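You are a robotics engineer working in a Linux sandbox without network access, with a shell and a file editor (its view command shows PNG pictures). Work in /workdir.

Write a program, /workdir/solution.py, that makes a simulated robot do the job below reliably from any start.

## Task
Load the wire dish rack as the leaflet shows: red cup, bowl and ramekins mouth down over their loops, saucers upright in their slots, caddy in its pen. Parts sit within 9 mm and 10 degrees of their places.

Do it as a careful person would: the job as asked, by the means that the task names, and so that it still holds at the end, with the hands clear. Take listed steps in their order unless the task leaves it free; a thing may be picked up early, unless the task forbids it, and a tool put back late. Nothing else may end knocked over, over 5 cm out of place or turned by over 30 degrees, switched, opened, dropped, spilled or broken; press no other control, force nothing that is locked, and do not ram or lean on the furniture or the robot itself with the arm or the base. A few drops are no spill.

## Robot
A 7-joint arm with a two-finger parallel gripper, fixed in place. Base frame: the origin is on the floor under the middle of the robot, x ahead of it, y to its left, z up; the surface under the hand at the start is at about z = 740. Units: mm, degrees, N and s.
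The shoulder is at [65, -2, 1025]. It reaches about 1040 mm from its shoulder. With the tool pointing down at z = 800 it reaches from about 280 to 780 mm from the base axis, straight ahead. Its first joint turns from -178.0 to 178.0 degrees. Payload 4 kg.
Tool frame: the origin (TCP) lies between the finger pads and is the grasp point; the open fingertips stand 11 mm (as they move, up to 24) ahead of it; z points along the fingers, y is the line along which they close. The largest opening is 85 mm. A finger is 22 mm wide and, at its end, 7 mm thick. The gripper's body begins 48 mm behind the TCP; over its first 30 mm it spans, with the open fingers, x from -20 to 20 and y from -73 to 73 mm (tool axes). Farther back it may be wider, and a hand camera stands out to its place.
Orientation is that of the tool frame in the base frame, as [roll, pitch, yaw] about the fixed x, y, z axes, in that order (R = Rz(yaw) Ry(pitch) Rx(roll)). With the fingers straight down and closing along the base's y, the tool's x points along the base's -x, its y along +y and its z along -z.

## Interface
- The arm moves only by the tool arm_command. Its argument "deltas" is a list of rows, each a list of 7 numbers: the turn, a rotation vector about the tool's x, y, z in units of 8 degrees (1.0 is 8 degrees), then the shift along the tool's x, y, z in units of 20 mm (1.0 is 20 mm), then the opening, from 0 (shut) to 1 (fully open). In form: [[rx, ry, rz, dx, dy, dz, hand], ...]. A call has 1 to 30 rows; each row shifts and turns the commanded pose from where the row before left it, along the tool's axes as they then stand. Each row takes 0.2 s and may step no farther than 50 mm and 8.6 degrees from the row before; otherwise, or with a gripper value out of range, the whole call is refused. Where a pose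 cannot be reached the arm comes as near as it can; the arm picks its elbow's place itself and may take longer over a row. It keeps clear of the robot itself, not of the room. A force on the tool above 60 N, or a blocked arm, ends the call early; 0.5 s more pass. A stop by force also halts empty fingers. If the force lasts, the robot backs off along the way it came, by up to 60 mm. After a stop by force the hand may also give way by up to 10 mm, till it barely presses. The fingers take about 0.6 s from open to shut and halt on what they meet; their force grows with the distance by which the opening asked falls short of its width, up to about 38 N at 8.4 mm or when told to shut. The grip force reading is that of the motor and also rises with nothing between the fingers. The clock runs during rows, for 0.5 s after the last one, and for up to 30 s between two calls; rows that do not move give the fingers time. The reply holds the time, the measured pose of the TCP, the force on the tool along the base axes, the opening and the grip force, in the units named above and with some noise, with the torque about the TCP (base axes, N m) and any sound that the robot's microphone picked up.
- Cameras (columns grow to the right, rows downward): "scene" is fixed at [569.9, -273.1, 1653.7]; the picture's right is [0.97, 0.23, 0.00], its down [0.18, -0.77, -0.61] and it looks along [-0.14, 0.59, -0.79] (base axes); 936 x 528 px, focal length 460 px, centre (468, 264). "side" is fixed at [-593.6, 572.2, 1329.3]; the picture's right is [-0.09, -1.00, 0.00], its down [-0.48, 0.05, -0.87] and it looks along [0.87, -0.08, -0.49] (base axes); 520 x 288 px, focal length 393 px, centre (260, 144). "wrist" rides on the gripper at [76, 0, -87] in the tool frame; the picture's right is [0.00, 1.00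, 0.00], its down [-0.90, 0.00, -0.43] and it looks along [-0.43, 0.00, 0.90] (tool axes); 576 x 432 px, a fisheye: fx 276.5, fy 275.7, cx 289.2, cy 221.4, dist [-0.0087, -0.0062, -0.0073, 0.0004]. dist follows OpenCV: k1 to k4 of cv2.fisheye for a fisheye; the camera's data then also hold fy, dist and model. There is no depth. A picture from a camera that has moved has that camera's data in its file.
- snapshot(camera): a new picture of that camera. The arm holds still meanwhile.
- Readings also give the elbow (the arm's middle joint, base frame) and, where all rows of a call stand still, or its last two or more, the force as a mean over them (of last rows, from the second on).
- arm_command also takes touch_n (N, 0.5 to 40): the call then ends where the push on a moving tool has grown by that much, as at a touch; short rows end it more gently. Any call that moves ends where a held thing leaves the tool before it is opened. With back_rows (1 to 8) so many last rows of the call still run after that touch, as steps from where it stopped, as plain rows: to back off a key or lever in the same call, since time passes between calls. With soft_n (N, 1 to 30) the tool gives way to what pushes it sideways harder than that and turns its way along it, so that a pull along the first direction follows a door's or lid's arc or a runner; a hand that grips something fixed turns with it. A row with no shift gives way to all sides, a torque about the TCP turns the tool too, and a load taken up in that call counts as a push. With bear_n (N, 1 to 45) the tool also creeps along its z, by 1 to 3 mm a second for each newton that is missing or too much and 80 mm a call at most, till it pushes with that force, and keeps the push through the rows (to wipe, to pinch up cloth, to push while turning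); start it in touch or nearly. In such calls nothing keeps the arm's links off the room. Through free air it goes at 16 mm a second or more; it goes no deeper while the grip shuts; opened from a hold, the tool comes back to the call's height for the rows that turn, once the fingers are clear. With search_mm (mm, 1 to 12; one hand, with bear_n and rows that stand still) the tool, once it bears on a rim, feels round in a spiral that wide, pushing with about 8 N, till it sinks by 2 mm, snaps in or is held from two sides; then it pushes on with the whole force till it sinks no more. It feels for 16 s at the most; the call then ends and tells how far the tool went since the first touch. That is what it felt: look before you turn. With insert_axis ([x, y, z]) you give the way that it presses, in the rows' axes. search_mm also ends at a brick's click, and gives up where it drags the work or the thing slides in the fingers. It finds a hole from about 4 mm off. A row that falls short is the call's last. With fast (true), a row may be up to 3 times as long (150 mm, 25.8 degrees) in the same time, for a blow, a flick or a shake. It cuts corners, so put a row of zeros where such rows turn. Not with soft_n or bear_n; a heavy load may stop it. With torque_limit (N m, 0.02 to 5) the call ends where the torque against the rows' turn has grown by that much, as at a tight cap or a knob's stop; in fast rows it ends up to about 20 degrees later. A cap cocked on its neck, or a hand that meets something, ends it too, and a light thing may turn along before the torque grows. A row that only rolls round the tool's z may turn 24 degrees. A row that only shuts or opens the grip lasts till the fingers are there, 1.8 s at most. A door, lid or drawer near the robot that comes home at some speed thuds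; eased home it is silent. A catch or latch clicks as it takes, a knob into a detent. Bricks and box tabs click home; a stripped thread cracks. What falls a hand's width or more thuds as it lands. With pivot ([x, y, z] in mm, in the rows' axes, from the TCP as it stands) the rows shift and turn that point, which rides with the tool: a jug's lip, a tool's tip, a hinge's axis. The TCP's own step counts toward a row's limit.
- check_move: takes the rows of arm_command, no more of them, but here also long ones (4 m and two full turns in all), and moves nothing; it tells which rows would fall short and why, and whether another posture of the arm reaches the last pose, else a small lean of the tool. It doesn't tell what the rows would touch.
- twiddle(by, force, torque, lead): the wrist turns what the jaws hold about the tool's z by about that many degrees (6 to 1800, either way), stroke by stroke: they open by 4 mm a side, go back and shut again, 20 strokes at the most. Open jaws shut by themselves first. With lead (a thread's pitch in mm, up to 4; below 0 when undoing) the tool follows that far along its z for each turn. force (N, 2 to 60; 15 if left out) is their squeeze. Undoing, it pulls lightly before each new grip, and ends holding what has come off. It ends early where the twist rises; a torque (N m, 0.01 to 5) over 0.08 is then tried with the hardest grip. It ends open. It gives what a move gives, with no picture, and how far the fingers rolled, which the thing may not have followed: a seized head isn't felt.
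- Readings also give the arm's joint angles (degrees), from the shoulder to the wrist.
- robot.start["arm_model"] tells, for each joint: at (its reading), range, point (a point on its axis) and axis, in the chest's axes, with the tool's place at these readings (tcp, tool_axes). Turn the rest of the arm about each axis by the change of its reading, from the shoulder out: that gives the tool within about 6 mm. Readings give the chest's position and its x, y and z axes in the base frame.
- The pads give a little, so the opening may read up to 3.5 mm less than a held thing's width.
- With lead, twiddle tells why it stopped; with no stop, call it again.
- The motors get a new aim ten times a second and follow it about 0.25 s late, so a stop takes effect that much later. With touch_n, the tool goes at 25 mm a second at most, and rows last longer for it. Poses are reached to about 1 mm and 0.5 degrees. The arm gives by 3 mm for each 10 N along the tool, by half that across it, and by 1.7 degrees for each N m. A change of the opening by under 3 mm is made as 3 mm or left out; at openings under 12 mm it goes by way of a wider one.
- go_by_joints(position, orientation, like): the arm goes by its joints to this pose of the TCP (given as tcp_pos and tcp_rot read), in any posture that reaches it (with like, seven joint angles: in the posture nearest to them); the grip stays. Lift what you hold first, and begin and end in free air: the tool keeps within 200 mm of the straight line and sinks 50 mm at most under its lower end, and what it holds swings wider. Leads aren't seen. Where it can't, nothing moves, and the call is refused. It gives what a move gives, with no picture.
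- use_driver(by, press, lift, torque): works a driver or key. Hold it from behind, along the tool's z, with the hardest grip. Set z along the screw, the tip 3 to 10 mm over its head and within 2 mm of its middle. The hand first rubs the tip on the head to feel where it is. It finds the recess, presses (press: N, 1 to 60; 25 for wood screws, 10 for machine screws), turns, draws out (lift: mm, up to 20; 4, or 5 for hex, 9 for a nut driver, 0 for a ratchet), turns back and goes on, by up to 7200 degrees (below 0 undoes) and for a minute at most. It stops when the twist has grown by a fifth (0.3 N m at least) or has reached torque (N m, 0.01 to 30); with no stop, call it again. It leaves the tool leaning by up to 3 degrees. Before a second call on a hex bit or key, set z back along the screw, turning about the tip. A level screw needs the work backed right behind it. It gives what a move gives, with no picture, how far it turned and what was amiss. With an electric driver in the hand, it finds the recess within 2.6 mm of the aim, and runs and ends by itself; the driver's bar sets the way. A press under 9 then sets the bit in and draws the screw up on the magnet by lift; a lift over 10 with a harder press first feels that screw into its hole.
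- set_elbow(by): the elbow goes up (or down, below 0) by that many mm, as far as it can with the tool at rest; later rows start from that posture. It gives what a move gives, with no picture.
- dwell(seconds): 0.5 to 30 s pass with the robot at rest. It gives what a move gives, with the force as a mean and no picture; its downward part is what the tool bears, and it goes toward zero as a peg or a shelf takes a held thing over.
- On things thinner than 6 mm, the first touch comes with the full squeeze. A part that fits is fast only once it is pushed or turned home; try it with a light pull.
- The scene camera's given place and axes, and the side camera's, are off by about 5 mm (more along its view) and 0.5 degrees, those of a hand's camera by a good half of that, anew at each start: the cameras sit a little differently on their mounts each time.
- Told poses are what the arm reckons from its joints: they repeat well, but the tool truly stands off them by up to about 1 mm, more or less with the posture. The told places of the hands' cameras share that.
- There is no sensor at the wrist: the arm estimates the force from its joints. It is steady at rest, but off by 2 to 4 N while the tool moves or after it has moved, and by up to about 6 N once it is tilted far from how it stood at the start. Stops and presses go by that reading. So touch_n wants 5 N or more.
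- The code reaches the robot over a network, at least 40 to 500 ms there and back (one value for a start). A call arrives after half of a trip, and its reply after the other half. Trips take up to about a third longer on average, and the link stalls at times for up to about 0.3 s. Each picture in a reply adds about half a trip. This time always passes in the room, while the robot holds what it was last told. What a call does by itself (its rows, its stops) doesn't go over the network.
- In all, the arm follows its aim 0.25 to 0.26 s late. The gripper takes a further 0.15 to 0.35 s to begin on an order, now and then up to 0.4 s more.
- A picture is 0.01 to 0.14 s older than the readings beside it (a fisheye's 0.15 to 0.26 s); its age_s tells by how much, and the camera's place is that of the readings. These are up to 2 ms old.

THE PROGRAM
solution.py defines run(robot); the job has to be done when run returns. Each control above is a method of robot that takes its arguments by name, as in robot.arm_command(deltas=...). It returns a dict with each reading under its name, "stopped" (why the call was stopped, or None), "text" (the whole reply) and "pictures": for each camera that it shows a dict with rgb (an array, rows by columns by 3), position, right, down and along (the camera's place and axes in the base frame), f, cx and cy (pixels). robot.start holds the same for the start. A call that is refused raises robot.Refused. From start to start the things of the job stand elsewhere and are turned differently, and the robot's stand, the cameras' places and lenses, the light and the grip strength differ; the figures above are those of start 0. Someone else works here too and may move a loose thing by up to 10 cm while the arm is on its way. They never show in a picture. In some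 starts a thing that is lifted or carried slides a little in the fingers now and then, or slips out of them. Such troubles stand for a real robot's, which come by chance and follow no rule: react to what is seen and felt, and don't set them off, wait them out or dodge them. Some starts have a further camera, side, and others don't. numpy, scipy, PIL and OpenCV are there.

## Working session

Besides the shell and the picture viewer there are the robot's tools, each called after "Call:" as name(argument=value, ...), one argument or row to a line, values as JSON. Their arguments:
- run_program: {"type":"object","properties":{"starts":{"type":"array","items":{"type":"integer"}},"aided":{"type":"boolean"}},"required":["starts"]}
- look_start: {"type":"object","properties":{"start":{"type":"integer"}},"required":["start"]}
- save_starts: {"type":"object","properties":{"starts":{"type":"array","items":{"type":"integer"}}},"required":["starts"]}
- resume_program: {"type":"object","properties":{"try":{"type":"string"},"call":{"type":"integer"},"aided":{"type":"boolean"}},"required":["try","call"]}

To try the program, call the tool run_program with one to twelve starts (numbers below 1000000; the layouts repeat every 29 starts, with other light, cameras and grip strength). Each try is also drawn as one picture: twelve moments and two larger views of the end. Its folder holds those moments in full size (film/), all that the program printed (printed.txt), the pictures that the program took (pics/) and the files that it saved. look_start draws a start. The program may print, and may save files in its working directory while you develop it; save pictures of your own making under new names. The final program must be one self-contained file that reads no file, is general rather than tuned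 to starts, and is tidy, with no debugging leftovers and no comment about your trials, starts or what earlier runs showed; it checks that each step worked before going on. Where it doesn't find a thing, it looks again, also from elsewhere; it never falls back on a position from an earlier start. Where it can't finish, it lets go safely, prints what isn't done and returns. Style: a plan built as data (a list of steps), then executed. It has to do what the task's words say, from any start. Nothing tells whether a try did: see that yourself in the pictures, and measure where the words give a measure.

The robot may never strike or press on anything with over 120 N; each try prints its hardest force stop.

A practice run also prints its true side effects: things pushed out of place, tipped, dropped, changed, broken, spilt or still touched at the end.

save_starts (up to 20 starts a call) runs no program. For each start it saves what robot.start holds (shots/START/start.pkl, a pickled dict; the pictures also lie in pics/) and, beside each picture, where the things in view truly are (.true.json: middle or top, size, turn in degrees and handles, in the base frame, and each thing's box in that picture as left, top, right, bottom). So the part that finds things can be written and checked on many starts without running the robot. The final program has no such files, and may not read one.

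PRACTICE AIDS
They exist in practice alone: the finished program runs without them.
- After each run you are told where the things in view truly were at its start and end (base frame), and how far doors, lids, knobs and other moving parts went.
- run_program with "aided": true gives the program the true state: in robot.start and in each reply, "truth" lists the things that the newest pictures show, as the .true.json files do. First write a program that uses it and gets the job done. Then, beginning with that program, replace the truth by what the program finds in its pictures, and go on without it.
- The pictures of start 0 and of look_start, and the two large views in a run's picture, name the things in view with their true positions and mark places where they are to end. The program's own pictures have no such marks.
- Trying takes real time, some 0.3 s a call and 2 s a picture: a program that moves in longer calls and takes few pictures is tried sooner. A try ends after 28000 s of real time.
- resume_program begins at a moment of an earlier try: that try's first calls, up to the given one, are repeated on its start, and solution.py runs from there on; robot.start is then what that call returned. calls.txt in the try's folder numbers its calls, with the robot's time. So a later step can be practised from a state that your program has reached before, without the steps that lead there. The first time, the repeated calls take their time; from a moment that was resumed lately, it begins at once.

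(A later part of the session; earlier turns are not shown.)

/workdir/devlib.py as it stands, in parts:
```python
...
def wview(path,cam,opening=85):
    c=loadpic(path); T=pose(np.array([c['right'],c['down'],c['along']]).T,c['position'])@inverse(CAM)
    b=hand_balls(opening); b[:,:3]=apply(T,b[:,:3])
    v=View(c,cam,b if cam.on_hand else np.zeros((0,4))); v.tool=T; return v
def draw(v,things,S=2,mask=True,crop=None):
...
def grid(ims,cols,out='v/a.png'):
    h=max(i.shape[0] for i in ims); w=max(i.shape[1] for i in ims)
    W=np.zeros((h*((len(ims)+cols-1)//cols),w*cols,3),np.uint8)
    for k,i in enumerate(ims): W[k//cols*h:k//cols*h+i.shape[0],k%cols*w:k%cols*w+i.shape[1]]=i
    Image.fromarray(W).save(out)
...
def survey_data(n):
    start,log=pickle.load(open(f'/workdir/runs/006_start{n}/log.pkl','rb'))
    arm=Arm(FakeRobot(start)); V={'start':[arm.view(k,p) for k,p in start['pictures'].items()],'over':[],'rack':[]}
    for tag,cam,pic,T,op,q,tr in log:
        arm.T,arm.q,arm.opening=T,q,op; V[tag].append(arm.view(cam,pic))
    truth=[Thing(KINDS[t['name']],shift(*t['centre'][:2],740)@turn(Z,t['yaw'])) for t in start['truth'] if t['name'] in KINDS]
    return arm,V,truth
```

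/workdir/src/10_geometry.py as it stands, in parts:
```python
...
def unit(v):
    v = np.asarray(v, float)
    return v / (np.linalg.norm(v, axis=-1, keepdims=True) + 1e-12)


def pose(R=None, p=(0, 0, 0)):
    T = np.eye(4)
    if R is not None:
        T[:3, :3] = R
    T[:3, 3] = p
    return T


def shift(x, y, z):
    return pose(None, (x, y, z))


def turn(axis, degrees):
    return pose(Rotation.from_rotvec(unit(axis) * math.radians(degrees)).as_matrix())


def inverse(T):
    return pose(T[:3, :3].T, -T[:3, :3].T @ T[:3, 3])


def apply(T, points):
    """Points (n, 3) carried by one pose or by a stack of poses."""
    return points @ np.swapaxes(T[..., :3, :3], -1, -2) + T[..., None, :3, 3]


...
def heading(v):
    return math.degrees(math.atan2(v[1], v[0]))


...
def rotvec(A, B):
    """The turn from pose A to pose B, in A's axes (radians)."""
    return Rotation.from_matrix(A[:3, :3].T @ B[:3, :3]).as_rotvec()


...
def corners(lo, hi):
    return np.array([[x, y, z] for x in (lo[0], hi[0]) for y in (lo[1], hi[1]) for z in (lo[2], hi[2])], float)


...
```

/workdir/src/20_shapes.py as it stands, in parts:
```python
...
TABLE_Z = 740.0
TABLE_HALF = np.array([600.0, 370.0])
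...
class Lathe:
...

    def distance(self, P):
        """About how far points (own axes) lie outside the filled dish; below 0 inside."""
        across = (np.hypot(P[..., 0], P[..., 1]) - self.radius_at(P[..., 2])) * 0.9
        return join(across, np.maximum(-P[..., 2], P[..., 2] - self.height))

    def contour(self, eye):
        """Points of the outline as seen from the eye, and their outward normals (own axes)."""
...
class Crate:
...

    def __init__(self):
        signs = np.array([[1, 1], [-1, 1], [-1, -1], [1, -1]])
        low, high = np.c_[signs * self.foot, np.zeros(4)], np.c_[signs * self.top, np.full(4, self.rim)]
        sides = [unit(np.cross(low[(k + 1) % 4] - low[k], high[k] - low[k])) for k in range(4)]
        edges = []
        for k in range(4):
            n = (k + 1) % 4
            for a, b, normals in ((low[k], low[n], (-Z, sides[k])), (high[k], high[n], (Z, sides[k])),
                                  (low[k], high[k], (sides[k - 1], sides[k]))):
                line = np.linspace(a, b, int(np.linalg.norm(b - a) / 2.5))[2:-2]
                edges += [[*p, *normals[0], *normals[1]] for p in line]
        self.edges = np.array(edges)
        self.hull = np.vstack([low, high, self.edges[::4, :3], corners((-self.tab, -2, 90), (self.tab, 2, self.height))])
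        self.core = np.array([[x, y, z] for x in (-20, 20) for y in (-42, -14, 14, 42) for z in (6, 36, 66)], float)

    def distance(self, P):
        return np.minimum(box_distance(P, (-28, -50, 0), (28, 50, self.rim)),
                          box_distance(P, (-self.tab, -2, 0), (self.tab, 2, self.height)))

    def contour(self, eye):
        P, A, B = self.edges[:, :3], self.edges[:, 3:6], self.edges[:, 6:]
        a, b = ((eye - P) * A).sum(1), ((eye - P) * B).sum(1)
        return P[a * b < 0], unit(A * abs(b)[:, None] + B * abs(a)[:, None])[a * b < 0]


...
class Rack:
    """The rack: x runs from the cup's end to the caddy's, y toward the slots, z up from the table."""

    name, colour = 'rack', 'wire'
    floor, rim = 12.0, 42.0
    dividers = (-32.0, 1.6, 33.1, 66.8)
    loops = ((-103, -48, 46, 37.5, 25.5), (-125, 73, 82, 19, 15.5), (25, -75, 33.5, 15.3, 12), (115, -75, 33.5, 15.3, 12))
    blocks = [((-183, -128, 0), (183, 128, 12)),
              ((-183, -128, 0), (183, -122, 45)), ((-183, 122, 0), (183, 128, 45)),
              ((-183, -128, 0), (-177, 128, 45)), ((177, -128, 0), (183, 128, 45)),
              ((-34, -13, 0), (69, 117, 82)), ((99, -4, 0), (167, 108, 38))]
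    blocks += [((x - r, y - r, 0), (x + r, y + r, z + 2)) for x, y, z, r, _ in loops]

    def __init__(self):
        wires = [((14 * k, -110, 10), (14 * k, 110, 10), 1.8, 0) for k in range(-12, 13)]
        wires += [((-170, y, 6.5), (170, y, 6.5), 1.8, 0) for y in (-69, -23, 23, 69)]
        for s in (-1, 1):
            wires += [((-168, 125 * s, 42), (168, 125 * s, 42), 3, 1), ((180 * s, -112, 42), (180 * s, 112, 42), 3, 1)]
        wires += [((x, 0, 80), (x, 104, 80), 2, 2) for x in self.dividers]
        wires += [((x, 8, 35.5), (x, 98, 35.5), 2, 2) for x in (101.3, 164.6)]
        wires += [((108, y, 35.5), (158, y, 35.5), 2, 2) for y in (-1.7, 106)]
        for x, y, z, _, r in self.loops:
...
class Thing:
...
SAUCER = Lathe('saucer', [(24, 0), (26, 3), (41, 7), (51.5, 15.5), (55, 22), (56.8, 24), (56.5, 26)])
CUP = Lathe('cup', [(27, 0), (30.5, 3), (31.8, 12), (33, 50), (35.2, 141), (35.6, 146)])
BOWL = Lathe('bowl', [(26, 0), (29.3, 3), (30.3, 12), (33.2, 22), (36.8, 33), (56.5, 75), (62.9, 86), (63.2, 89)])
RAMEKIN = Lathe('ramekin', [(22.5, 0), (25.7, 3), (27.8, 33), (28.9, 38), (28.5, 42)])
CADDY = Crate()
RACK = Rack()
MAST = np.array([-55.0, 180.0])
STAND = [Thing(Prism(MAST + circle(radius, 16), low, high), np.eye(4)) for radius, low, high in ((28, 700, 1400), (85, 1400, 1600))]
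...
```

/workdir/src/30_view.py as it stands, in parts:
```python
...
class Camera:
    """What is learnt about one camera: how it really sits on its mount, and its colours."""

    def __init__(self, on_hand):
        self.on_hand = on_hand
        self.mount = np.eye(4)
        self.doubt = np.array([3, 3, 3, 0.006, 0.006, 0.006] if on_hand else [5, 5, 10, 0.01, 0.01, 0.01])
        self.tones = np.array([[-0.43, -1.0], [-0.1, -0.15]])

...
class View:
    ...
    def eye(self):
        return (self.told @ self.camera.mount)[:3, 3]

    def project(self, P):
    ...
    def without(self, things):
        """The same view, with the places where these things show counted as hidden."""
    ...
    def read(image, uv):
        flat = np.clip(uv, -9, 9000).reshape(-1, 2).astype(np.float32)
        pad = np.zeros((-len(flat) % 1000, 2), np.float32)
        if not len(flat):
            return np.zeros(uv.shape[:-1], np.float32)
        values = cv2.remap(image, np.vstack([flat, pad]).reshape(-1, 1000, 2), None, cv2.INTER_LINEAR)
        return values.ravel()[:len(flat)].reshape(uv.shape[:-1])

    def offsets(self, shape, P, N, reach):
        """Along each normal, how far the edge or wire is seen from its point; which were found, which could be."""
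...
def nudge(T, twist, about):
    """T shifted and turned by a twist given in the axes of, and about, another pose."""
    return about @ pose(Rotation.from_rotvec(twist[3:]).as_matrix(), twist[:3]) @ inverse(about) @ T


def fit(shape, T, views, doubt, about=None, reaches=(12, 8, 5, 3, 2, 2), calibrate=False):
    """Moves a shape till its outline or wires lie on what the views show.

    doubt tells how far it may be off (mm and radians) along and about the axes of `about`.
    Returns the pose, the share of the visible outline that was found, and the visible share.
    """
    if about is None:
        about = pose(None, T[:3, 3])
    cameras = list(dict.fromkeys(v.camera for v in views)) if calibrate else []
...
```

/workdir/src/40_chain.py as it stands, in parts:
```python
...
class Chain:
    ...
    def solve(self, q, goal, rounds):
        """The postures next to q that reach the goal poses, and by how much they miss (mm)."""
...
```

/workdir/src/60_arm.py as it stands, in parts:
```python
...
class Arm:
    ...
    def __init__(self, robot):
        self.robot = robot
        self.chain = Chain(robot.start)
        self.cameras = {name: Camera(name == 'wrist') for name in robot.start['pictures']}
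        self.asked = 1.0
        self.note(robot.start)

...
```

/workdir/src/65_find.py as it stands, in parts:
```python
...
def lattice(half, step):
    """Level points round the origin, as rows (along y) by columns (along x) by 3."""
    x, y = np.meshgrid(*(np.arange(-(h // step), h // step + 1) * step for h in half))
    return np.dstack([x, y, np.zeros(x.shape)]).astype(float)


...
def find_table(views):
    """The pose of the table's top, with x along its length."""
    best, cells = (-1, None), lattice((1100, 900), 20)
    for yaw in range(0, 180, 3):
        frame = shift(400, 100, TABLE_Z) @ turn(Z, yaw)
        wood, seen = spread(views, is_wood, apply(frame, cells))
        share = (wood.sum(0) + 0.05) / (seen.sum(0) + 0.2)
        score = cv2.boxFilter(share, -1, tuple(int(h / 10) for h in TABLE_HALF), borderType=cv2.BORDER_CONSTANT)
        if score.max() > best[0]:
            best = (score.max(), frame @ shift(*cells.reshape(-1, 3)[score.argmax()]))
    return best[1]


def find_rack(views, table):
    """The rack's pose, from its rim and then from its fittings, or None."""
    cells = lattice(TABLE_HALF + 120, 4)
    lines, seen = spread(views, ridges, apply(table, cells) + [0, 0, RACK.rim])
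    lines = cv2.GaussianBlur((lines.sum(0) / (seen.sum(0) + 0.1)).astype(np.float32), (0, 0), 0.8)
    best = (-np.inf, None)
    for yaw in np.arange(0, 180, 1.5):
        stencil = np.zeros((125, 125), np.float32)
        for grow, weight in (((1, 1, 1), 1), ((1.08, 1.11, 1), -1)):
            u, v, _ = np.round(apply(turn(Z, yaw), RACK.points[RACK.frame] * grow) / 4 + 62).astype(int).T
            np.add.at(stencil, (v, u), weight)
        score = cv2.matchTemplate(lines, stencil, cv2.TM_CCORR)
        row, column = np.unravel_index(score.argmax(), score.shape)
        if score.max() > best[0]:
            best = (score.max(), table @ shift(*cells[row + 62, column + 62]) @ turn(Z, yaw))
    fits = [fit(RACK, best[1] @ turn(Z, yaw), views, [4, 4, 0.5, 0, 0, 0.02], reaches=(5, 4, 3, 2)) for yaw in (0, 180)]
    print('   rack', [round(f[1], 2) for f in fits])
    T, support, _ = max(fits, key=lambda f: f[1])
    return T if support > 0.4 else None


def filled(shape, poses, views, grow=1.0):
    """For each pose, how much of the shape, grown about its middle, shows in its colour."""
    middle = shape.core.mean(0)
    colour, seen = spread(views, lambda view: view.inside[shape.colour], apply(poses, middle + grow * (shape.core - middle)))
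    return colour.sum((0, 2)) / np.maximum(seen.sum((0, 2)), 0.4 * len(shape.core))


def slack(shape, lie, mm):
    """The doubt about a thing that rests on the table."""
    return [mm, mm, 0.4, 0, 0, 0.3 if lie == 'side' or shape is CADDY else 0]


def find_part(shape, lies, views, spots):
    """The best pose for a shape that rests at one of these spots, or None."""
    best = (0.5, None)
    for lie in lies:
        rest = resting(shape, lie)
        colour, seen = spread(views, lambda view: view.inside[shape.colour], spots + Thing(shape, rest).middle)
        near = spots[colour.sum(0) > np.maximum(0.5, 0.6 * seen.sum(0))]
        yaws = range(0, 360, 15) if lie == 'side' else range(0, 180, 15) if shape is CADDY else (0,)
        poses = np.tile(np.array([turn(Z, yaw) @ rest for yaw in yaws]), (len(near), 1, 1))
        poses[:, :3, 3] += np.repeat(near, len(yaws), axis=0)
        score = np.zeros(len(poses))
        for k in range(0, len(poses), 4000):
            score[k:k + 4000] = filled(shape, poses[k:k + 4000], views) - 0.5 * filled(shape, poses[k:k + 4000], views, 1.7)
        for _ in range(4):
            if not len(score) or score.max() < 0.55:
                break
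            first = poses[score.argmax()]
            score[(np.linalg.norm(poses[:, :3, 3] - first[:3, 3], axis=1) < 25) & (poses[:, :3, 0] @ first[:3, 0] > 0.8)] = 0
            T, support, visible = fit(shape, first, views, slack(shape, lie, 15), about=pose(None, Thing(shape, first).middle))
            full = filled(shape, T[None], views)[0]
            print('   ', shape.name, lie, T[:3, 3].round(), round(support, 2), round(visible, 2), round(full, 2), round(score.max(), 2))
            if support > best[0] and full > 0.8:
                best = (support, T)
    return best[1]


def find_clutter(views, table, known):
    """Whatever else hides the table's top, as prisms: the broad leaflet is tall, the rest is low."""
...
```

View /workdir/v/a.png

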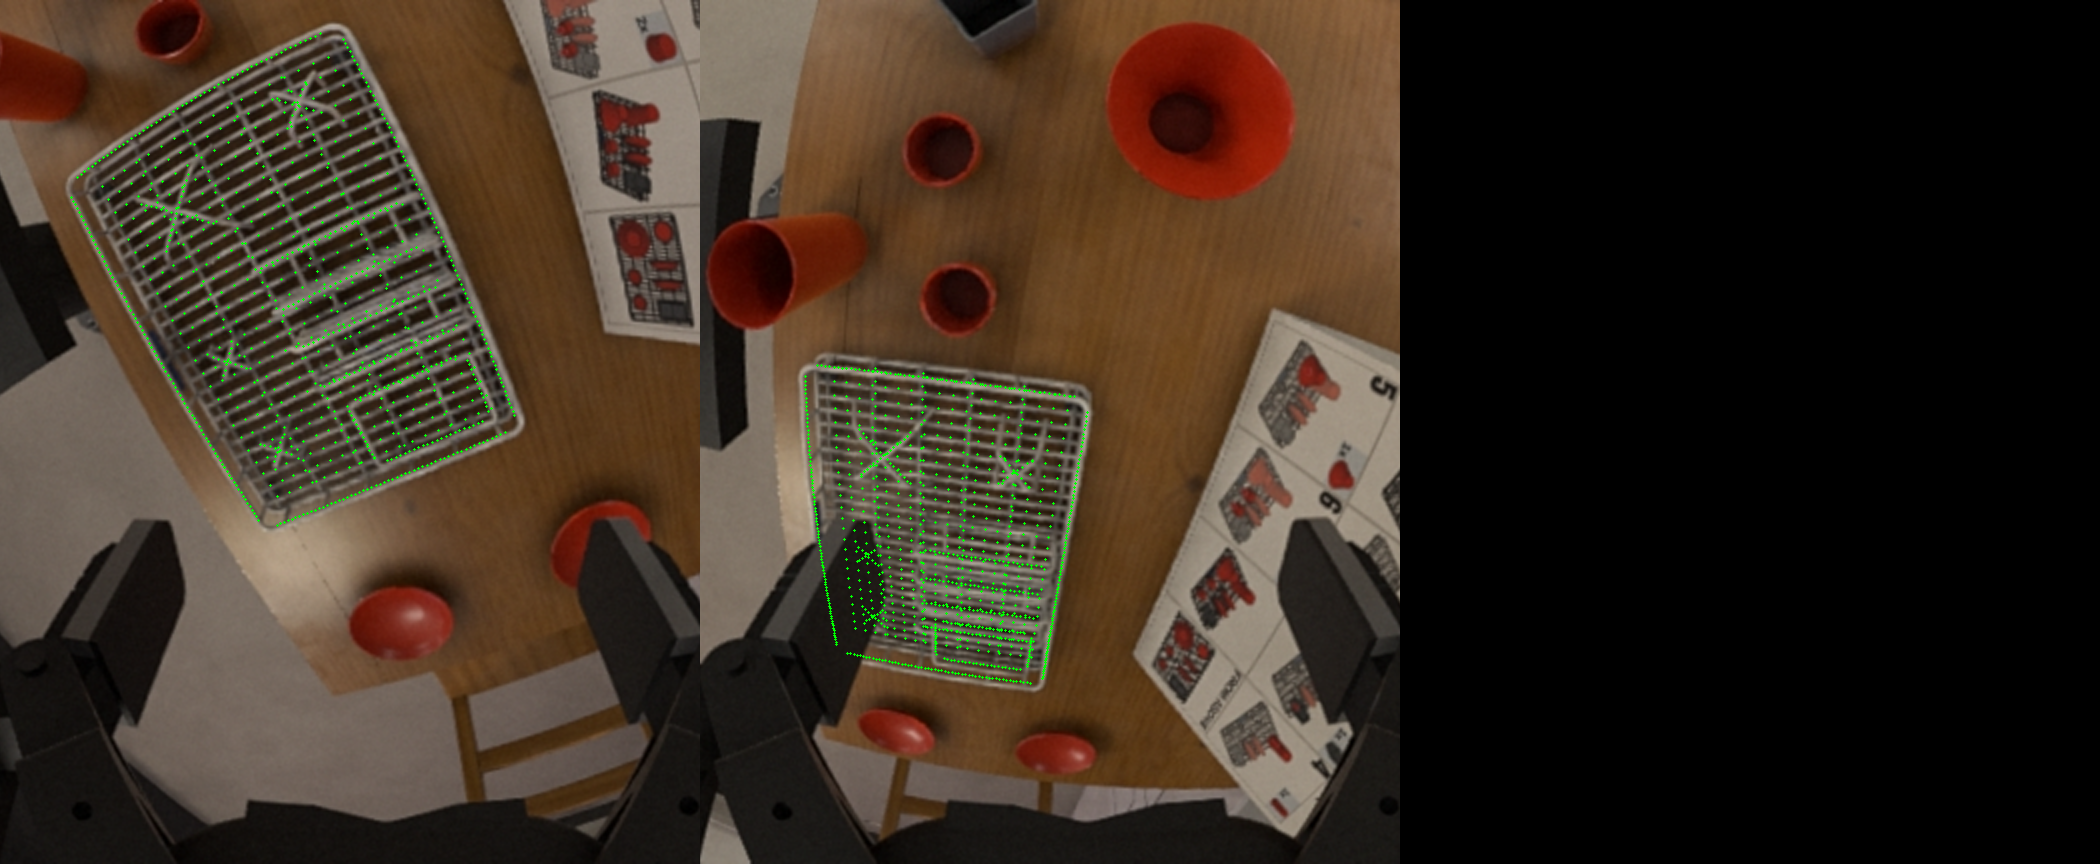

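```bash
cd /workdir; python3 - <<'E'
p='src/30_view.py'; s=open(p).read()
a=s.index('def fit(')
s=s[:a]+'''def pulls(shape, T, view, reach):
    """Outline points and normals, how far out the view shows them, and how much each counts."""
    P, N = shape.contour(apply(inverse(T), view.eye[None])[0])
    P, N = apply(T, P), N @ T[:3, :3].T
    off, found, free, scale = view.offsets(shape, P, N, reach)
    noise = 0.4 + 0.5 / scale
    weight = found / noise ** 2 / (1 + (off / np.maximum(noise, reach / 3)) ** 2) ** 2 * min(1, 60 / len(P))
    return P, N, off, weight, np.array([(found & free & (abs(off) < 2.2 * noise)).sum(), free.sum(), len(P)])


def levers(P, N, frame):
    """How far points move along their normals for a twist in the axes of a frame."""
    return np.hstack([N @ frame[:3, :3], np.cross(P - frame[:3, 3], N) @ frame[:3, :3]])


@dataclass
class Fit:
    T: np.ndarray
    support: float
    visible: float


def fit(shape, T, views, doubt, about=None, reaches=(12, 8, 5, 3, 2, 2)):
    """Moves a shape till its outline or wires lie on what the views show.

    doubt tells how far it may be off (mm and radians) along and about the axes of `about`.
    Support is the share of the visible outline that was found.
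    """
    about = pose(None, Thing(shape, T).middle) if about is None else about
    stiff = 1 / np.maximum(doubt, 1e-6) ** 2
    start, state = T, np.zeros(6)
    for reach in reaches:
        H, g, counts = np.diag(stiff), -stiff * state, 0
        for view in views:
            P, N, off, weight, count = pulls(shape, T, view, reach)
            J = levers(P, N, about @ shift(*state[:3]))
            H, g, counts = H + J.T @ (J * weight[:, None]), g + J.T @ (weight * off), counts + count
        state = state + np.linalg.solve(H, g)
        T = nudge(start, state, about)
    return Fit(T, counts[0] / max(counts[1], 1), counts[1] / counts[2])


def calibrate(things, views, reaches):
    """Corrects the camera's mount, and the places of things on the table, till the views agree."""
    camera = views[0].camera
    doubts = [[3, 3, 3, 0.006, 0.006, 0.006]] + [[20, 20, 0.3, 0, 0, 0.1 * (t.shape.colour != 'red')] for t in things]
    stiff = 1 / np.maximum(np.ravel(doubts), 1e-6) ** 2
    for reach in reaches:
        state = np.r_[camera.mount[:3, 3], rotvec(np.eye(4), camera.mount), np.zeros(6 * len(things))]
        state[8::6] = [thing.T[2, 3] - TABLE_Z for thing in things]
        H, g = np.diag(stiff), -stiff * state
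        for k, thing in enumerate(things):
            for view in views:
                P, N, off, weight, _ = pulls(thing.shape, thing.T, view, reach)
                J = np.zeros((len(P), len(state)))
                J[:, :6] = -levers(P, N, view.told @ camera.mount)
                J[:, 6 * k + 6:6 * k + 12] = levers(P, N, pose(None, thing.T[:3, 3]))
                H, g = H + J.T @ (J * weight[:, None]), g + J.T @ (weight * off)
        step = np.linalg.solve(H, g).reshape(-1, 6)
        camera.mount = camera.mount @ nudge(np.eye(4), step[0], np.eye(4))
        for thing, twist in zip(things, step[1:]):
            thing.T = nudge(thing.T, twist, pose(None, thing.T[:3, 3]))
'''
s=s.replace('''    def __init__(self, on_hand):
        self.on_hand = on_hand
        self.mount = np.eye(4)
        self.doubt = np.array([3, 3, 3, 0.006, 0.006, 0.006] if on_hand else [5, 5, 10, 0.01, 0.01, 0.01])
''','''    def __init__(self):
        self.mount = np.eye(4)
''')
open(p,'w').write(s)

p='src/20_shapes.py'; s=open(p).read()
s=s.replace('''    floor, rim = 12.0, 42.0''','''    floor, rim, height = 12.0, 42.0, 84.0''')
a=s.index('    def __init__(self):\n        wires'); b=s.index('    def distance(self, P):\n        return np.min([box')
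s=s[:a]+'''    hull = corners((-183, -128, 0), (183, 128, height))

    def __init__(self, *groups):
        """Only the named groups of wires are looked for in pictures."""
        wires = [('floor', (14 * k, -110, 10), (14 * k, 110, 10), 1.8) for k in range(-12, 13)]
        wires += [('floor', (-170, y, 6.5), (170, y, 6.5), 1.8) for y in (-69, -23, 23, 69)]
        wires += [('rim', (-168, y, self.rim), (168, y, self.rim), 3) for y in (-125, 125)]
        wires += [('rim', (x, -112, self.rim), (x, 112, self.rim), 3) for x in (-180, 180)]
        wires += [('fittings', (x, 0, 80), (x, 104, 80), 2) for x in self.dividers]
        wires += [('fittings', (x, 8, 35.5), (x, 98, 35.5), 2) for x in (101.3, 164.6)]
        wires += [('fittings', (108, y, 35.5), (158, y, 35.5), 2) for y in (-1.7, 106)]
        for x, y, z, _, r in self.loops:
            wires += [('fittings', (x - r + 3, y - s * (r - 3), z), (x + r - 3, y + s * (r - 3), z), 2) for s in (-1, 1)]
        rows = np.array([[*p, *unit(np.subtract(b, a)), radius] for group, a, b, radius in wires if group in groups
                         for p in np.linspace(a, b, int(math.dist(a, b) / (12 if group == 'floor' else 4)))])
        self.points, self.tangents, self.radii = rows[:, :3], rows[:, 3:6], rows[:, 6]

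'''+s[b:]
s=s.replace("for x, y, z, r, _ in loops]\n\n    hull","for x, y, z, r, _ in loops]\n    hull")
s=s.replace("RACK = Rack()\n","RACK, RACK_RIM, RACK_FITTINGS = Rack('floor', 'rim', 'fittings'), Rack('rim'), Rack('fittings')\n")
open(p,'w').write(s)

p='src/60_arm.py'; s=open(p).read()
s=s.replace("Camera(name == 'wrist')","Camera()"); open(p,'w').write(s)

p='src/65_find.py'; s=open(p).read()
s=s.replace("RACK.points[RACK.frame]","RACK_RIM.points")
a=s.index("    fits = [fit(RACK"); b=s.index('def filled')
s=s[:a]+'''    return best[1]


def turn_rack(T, views):
    """The rack's pose or its half turn, whichever the fittings bear out."""
    ways = [fit(RACK_FITTINGS, T @ turn(Z, yaw), views, np.zeros(6), reaches=(2,)) for yaw in (0, 180)]
    print('   ways', [round(f.support, 2) for f in ways])
    return max(ways, key=lambda way: way.support).T


'''+s[b:]
s=s.replace('''    """The rack's pose, from its rim and then from its fittings, or None."""''','''    """The pose at which the rack's rim matches best, to within a half turn."""''')
a=s.index("            T, support, visible = fit(shape, first"); b=s.index('    return best[1]\n\n\ndef find_clutter')
s=s[:a]+'''            shown = [view.read(view.open, view.project(apply(first, shape.hull))).mean() for view in views]
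            fits = [fit(shape, first, [view], slack(shape, lie, 15)) for view, s in zip(views, shown) if s > 0.8 * max(shown)]
            support = np.mean([f.support for f in fits])
            T = max(fits, key=lambda f: f.support).T
            full = filled(shape, T[None], views)[0]
            print('    ', shape.name, lie, T[:3, 3].round(), len(fits), round(support, 2), round(full, 2))
            if support > best[0] and full > 0.75:
                best = (support, T)
'''+s[b:]
open(p,'w').write(s)
E
sed -i 's/if cam.on_hand else np.zeros((0,4))//' devlib.py
cat > t1.py <<'E'
from devlib import *
import time
ims=[]
for n in map(int,sys.argv[1:]):
    arm,V,truth=survey_data(n); t=time.time(); print('==',n)
    table=find_table(V['start']+V['over']); W=V['over'][:5]
    R=find_rack(W,table); allv=W+V['rack']
    spots=apply(table,lattice(TABLE_HALF-20,8)).reshape(-1,3); rack=Thing(RACK_RIM,R); known=[]
    for shape in (BOWL,CUP,SAUCER,SAUCER,RAMEKIN,RAMEKIN,CADDY):
        T=find_part(shape,['up'],[v.without(known+([rack] if shape is CADDY else [])) for v in W],spots)
        if T is None: print('MISSING',shape.name); continue
        known.append(Thing(shape,T))
    calibrate(known+[rack],allv,(12,10,8,6,4,3)); rack=Thing(RACK,turn_rack(rack.T,allv))
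    calibrate(known+[rack],allv,(4,3,2,2)); R=rack.T; c=arm.cameras['wrist']
    print('rack',(R[:3,3]-truth[0].T[:3,3]).round(1),round(heading(R[:3,0])-heading(truth[0].T[:3,0]),1),round(fit(RACK,R,allv,[0]*6,reaches=(2,)).support,2),c.mount[:3,3].round(1),np.degrees(rotvec(np.eye(4),c.mount)))
    print('parts',*[min((k.T[:3,3]-x.T[:3,3] for x in truth if x.shape is k.shape),key=np.linalg.norm).round(1) for k in known])
    cl=find_clutter(allv,table,known+[rack]); print(len(cl),round(time.time()-t,1))
    v=V['over'][5]; im=draw(v,[],S=1,mask=False)
    for c in cl: cv2.polylines(im,[v.project(c.shape.hull[::2]).astype(np.int32)],True,(0,0,255) if c.shape.high>1000 else (0,255,255),2)
    ims.append(cv2.resize(im[:,100:800],None,fx=.7,fy=.7))
grid(ims,4)
E
python3 t1.py 0 1 4 8 9 14 17 18 22 23 24 28 > o.txt; grep -v '^     ' o.txt  | awk '/^==/{printf "\n"} {printf "%s | ", $0}' | sed 's/np.float64//g; s/  */ /g'; echo; awk '/^     /{print $1, $(NF-1), $(NF)}' o.txt | sort | uniq | awk '$2>0.35 && $2<0.85' | tr '\n' ';'
```

```text
== 0 | ways [(0.94), (0.41)] | rack [ 0.1 -1.4 0.3] -0.4 0.86 [-3.2 -0.6 4.6] [ 0.27 0.15 -0.11] | parts [ 1.2 -1. 0. ] [ 0.4 -1.1 0.1] [-0.4 -1.4 -0.2] [-0.3 -1.5 -0.1] [ 1.2 -0.9 -0.1] [ 0.4 -1.6 -0. ] [0.3 0.6 0. ] | 2 1.5 | 
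== 1 | ways [(0.93), (0.34)] | rack [-0.4 0.9 -0. ] -0.2 0.83 [-2.7 0.2 0.7] [0.09 0.45 0.08] | parts [-0.2 0.7 0.1] [-0.7 1.6 0.3] [-0.1 1.6 -0.3] [-0.4 1.4 -0.4] [-0.7 0.9 0.1] [-0.6 0.8 0.1] [-0.7 2.1 0.2] | 2 1.6 | 
== 4 | ways [(0.95), (0.32)] | rack [-0. -0.2 0.2] 0.3 0.85 [ 0.8 -1.3 2.1] [ 0.18 0.03 -0.36] | parts [-0.7 0.7 0.1] [0.4 0.3 0.1] [-0.4 -0.4 -0.3] [-0.5 -0.2 -0.4] [-0.3 0.4 -0. ] [-0.2 0. 0.1] [-1. -0. 0.3] | 3 1.6 | 
== 8 | ways [(0.36), (0.95)] | rack [-0.5 -1.1 0.1] -0.0 0.88 [ 0.2 1.5 -4.9] [ 0.02 0.45 -0.15] | parts [ 0.1 -0.4 -0. ] [ 0.5 -0.4 0. ] [-0.3 -0.3 -0.4] [-0.1 -0.1 -0. ] [-0.3 -1.3 -0.1] [-0.4 -0.7 0. ] [-0.6 -0.5 0.2] | 7 1.6 | 
== 9 | ways [(0.93), (0.34)] | rack [ 0.4 -0.3 -0. ] 0.5 0.85 [1.2 2.1 4.3] [-0.01 0.17 0.11] | parts [ 0.3 -1. -0. ] [ 0.5 -0.7 0.1] [-0.1 -0.7 -0.3] [-1.1 -0.4 0. ] [ 0.4 -0.8 0.1] [ 1. -1. 0.1] [ 0.8 -0.1 0.1] | 9 1.6 | 
== 14 | MISSING saucer | ways [(0.33), (0.88)] | rack [-0.8 -0.2 -0.1] 0.4 0.81 [-1.1 4.2 11.9] [0.08 0.13 0.22] | parts [-0.3 -0.3 -0. ] [ 0.2 -0.3 0.1] [-0.5 1.4 -0.2] [-0.2 -0.2 0.1] [ 0. -0.5 -0. ] [ 1.1 -1.4 0.2] | 4 1.6 | 
== 17 | ways [(0.94), (0.34)] | rack [-0.4 -0.4 0.1] 0.5 0.86 [-0.7 -0.5 -4.8] [ 0.02 -0.14 0.05] | parts [0.1 0.3 0.1] [0.4 0.2 0.2] [-0.3 0.1 -0.3] [-0.7 -0.2 -0.4] [ 0.6 -0.6 -0.1] [-0.3 0.3 0.3] [ 0.8 -0.8 0.1] | 3 1.7 | 
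== 18 | ways [(0.34), (0.96)] | rack [-1.1 1. -0. ] 0.4 0.87 [ 2.6 -0.6 -6.2] [ 0.14 -0.19 -0.18] | parts [-1.1 -0. -0. ] [-0.9 -0.1 0. ] [-2.4 0.8 -0.4] [-1.9 0.9 -0.4] [-1.5 0.7 0.2] [-0.8 -0.2 0.1] [-0.5 -0. 0.4] | 3 1.7 | 
== 22 | ways [(0.96), (0.34)] | rack [0.2 0.7 0.3] -0.0 0.86 [ 1.6 -0.2 -0.5] [-0.25 -0.12 -0.02] | parts [0.4 1.6 0. ] [0.7 1.5 0.1] [ 0.3 0.4 -0.2] [ 0.3 0.4 -0.2] [-0.2 -0. -0.2] [-0.1 0.3 0.1] [-0.5 1.1 0.2] | 6 1.6 | 
== 23 | ways [(0.34), (0.94)] | rack [-0.1 0.7 0.1] -0.2 0.85 [-1.2 -3.1 -1.7] [-0.53 0.27 0.15] | parts [-0.6 0.3 0. ] [0.4 0.4 0.2] [-0.2 0.7 -0.3] [-0.8 0.8 -0.3] [-0.9 0.4 -0.1] [-0.9 0.5 0.1] [-1. 0.2 0.3] | 3 1.6 | 
== 24 | ways [(0.96), (0.29)] | rack [-0.9 0.3 -0.1] 0.2 0.86 [-2.1 1.4 -2.5] [ 0.05 -0.24 0.37] | parts [-1.7 0.5 0.1] [-0.7 0.4 0.2] [-0.7 1. -0.3] [-1.7 1.7 -0.2] [-0.5 0.2 0.2] [-1.1 0.1 -0.1] [-0.8 0.7 0.2] | 6 1.7 | 
== 28 | ways [(0.35), (0.95)] | rack [-0.1 -0.7 -0.1] 0.0 0.85 [ 3. -0.9 2.9] [-0.08 -0.17 0.21] | parts [0.3 0.8 0.2] [-0.4 0.3 -0. ] [ 0.7 0.3 -0.2] [-0.3 0.1 -0.3] [-0.2 0.5 -0. ] [0.1 0.6 0.3] [ 0.2 -0.4 0.2] | 3 1.7 | 
bowl 0.57 1.0;bowl 0.67 0.99;bowl 0.78 0.97;bowl 0.78 0.99;bowl 0.79 0.99;caddy 0.37 0.77;caddy 0.37 0.78;caddy 0.39 0.79;caddy 0.4 0.92;caddy 0.44 0.69;caddy 0.44 0.83;caddy 0.46 0.76;caddy 0.46 0.88;caddy 0.46 0.94;caddy 0.47 0.91;caddy 0.48 0.82;caddy 0.52 0.67;caddy 0.54 0.94;caddy 0.54 0.95;caddy 0.56 0.83;caddy 0.57 0.97;caddy 0.75 1.0;caddy 0.8 1.0;caddy 0.84 0.99;cup 0.36 0.89;cup 0.37 0.58;cup 0.37 0.97;cup 0.51 1.0;cup 0.52 0.96;cup 0.52 1.0;cup 0.54 1.0;cup 0.56 0.89;cup 0.65 1.0;saucer 0.36 0.98;saucer 0.38 0.97;saucer 0.4 0.95;saucer 0.45 1.0;saucer 0.46 0.84;saucer 0.51 0.94;saucer 0.52 1.0;saucer 0.53 1.0;saucer 0.56 0.99;saucer 0.6 1.0;saucer 0.64 0.97;saucer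 0.65 0.91;saucer 0.65 1.0;saucer 0.66 0.97;saucer 0.67 1.0;saucer 0.68 0.95;saucer 0.7 0.98;saucer 0.82 1.0;
```

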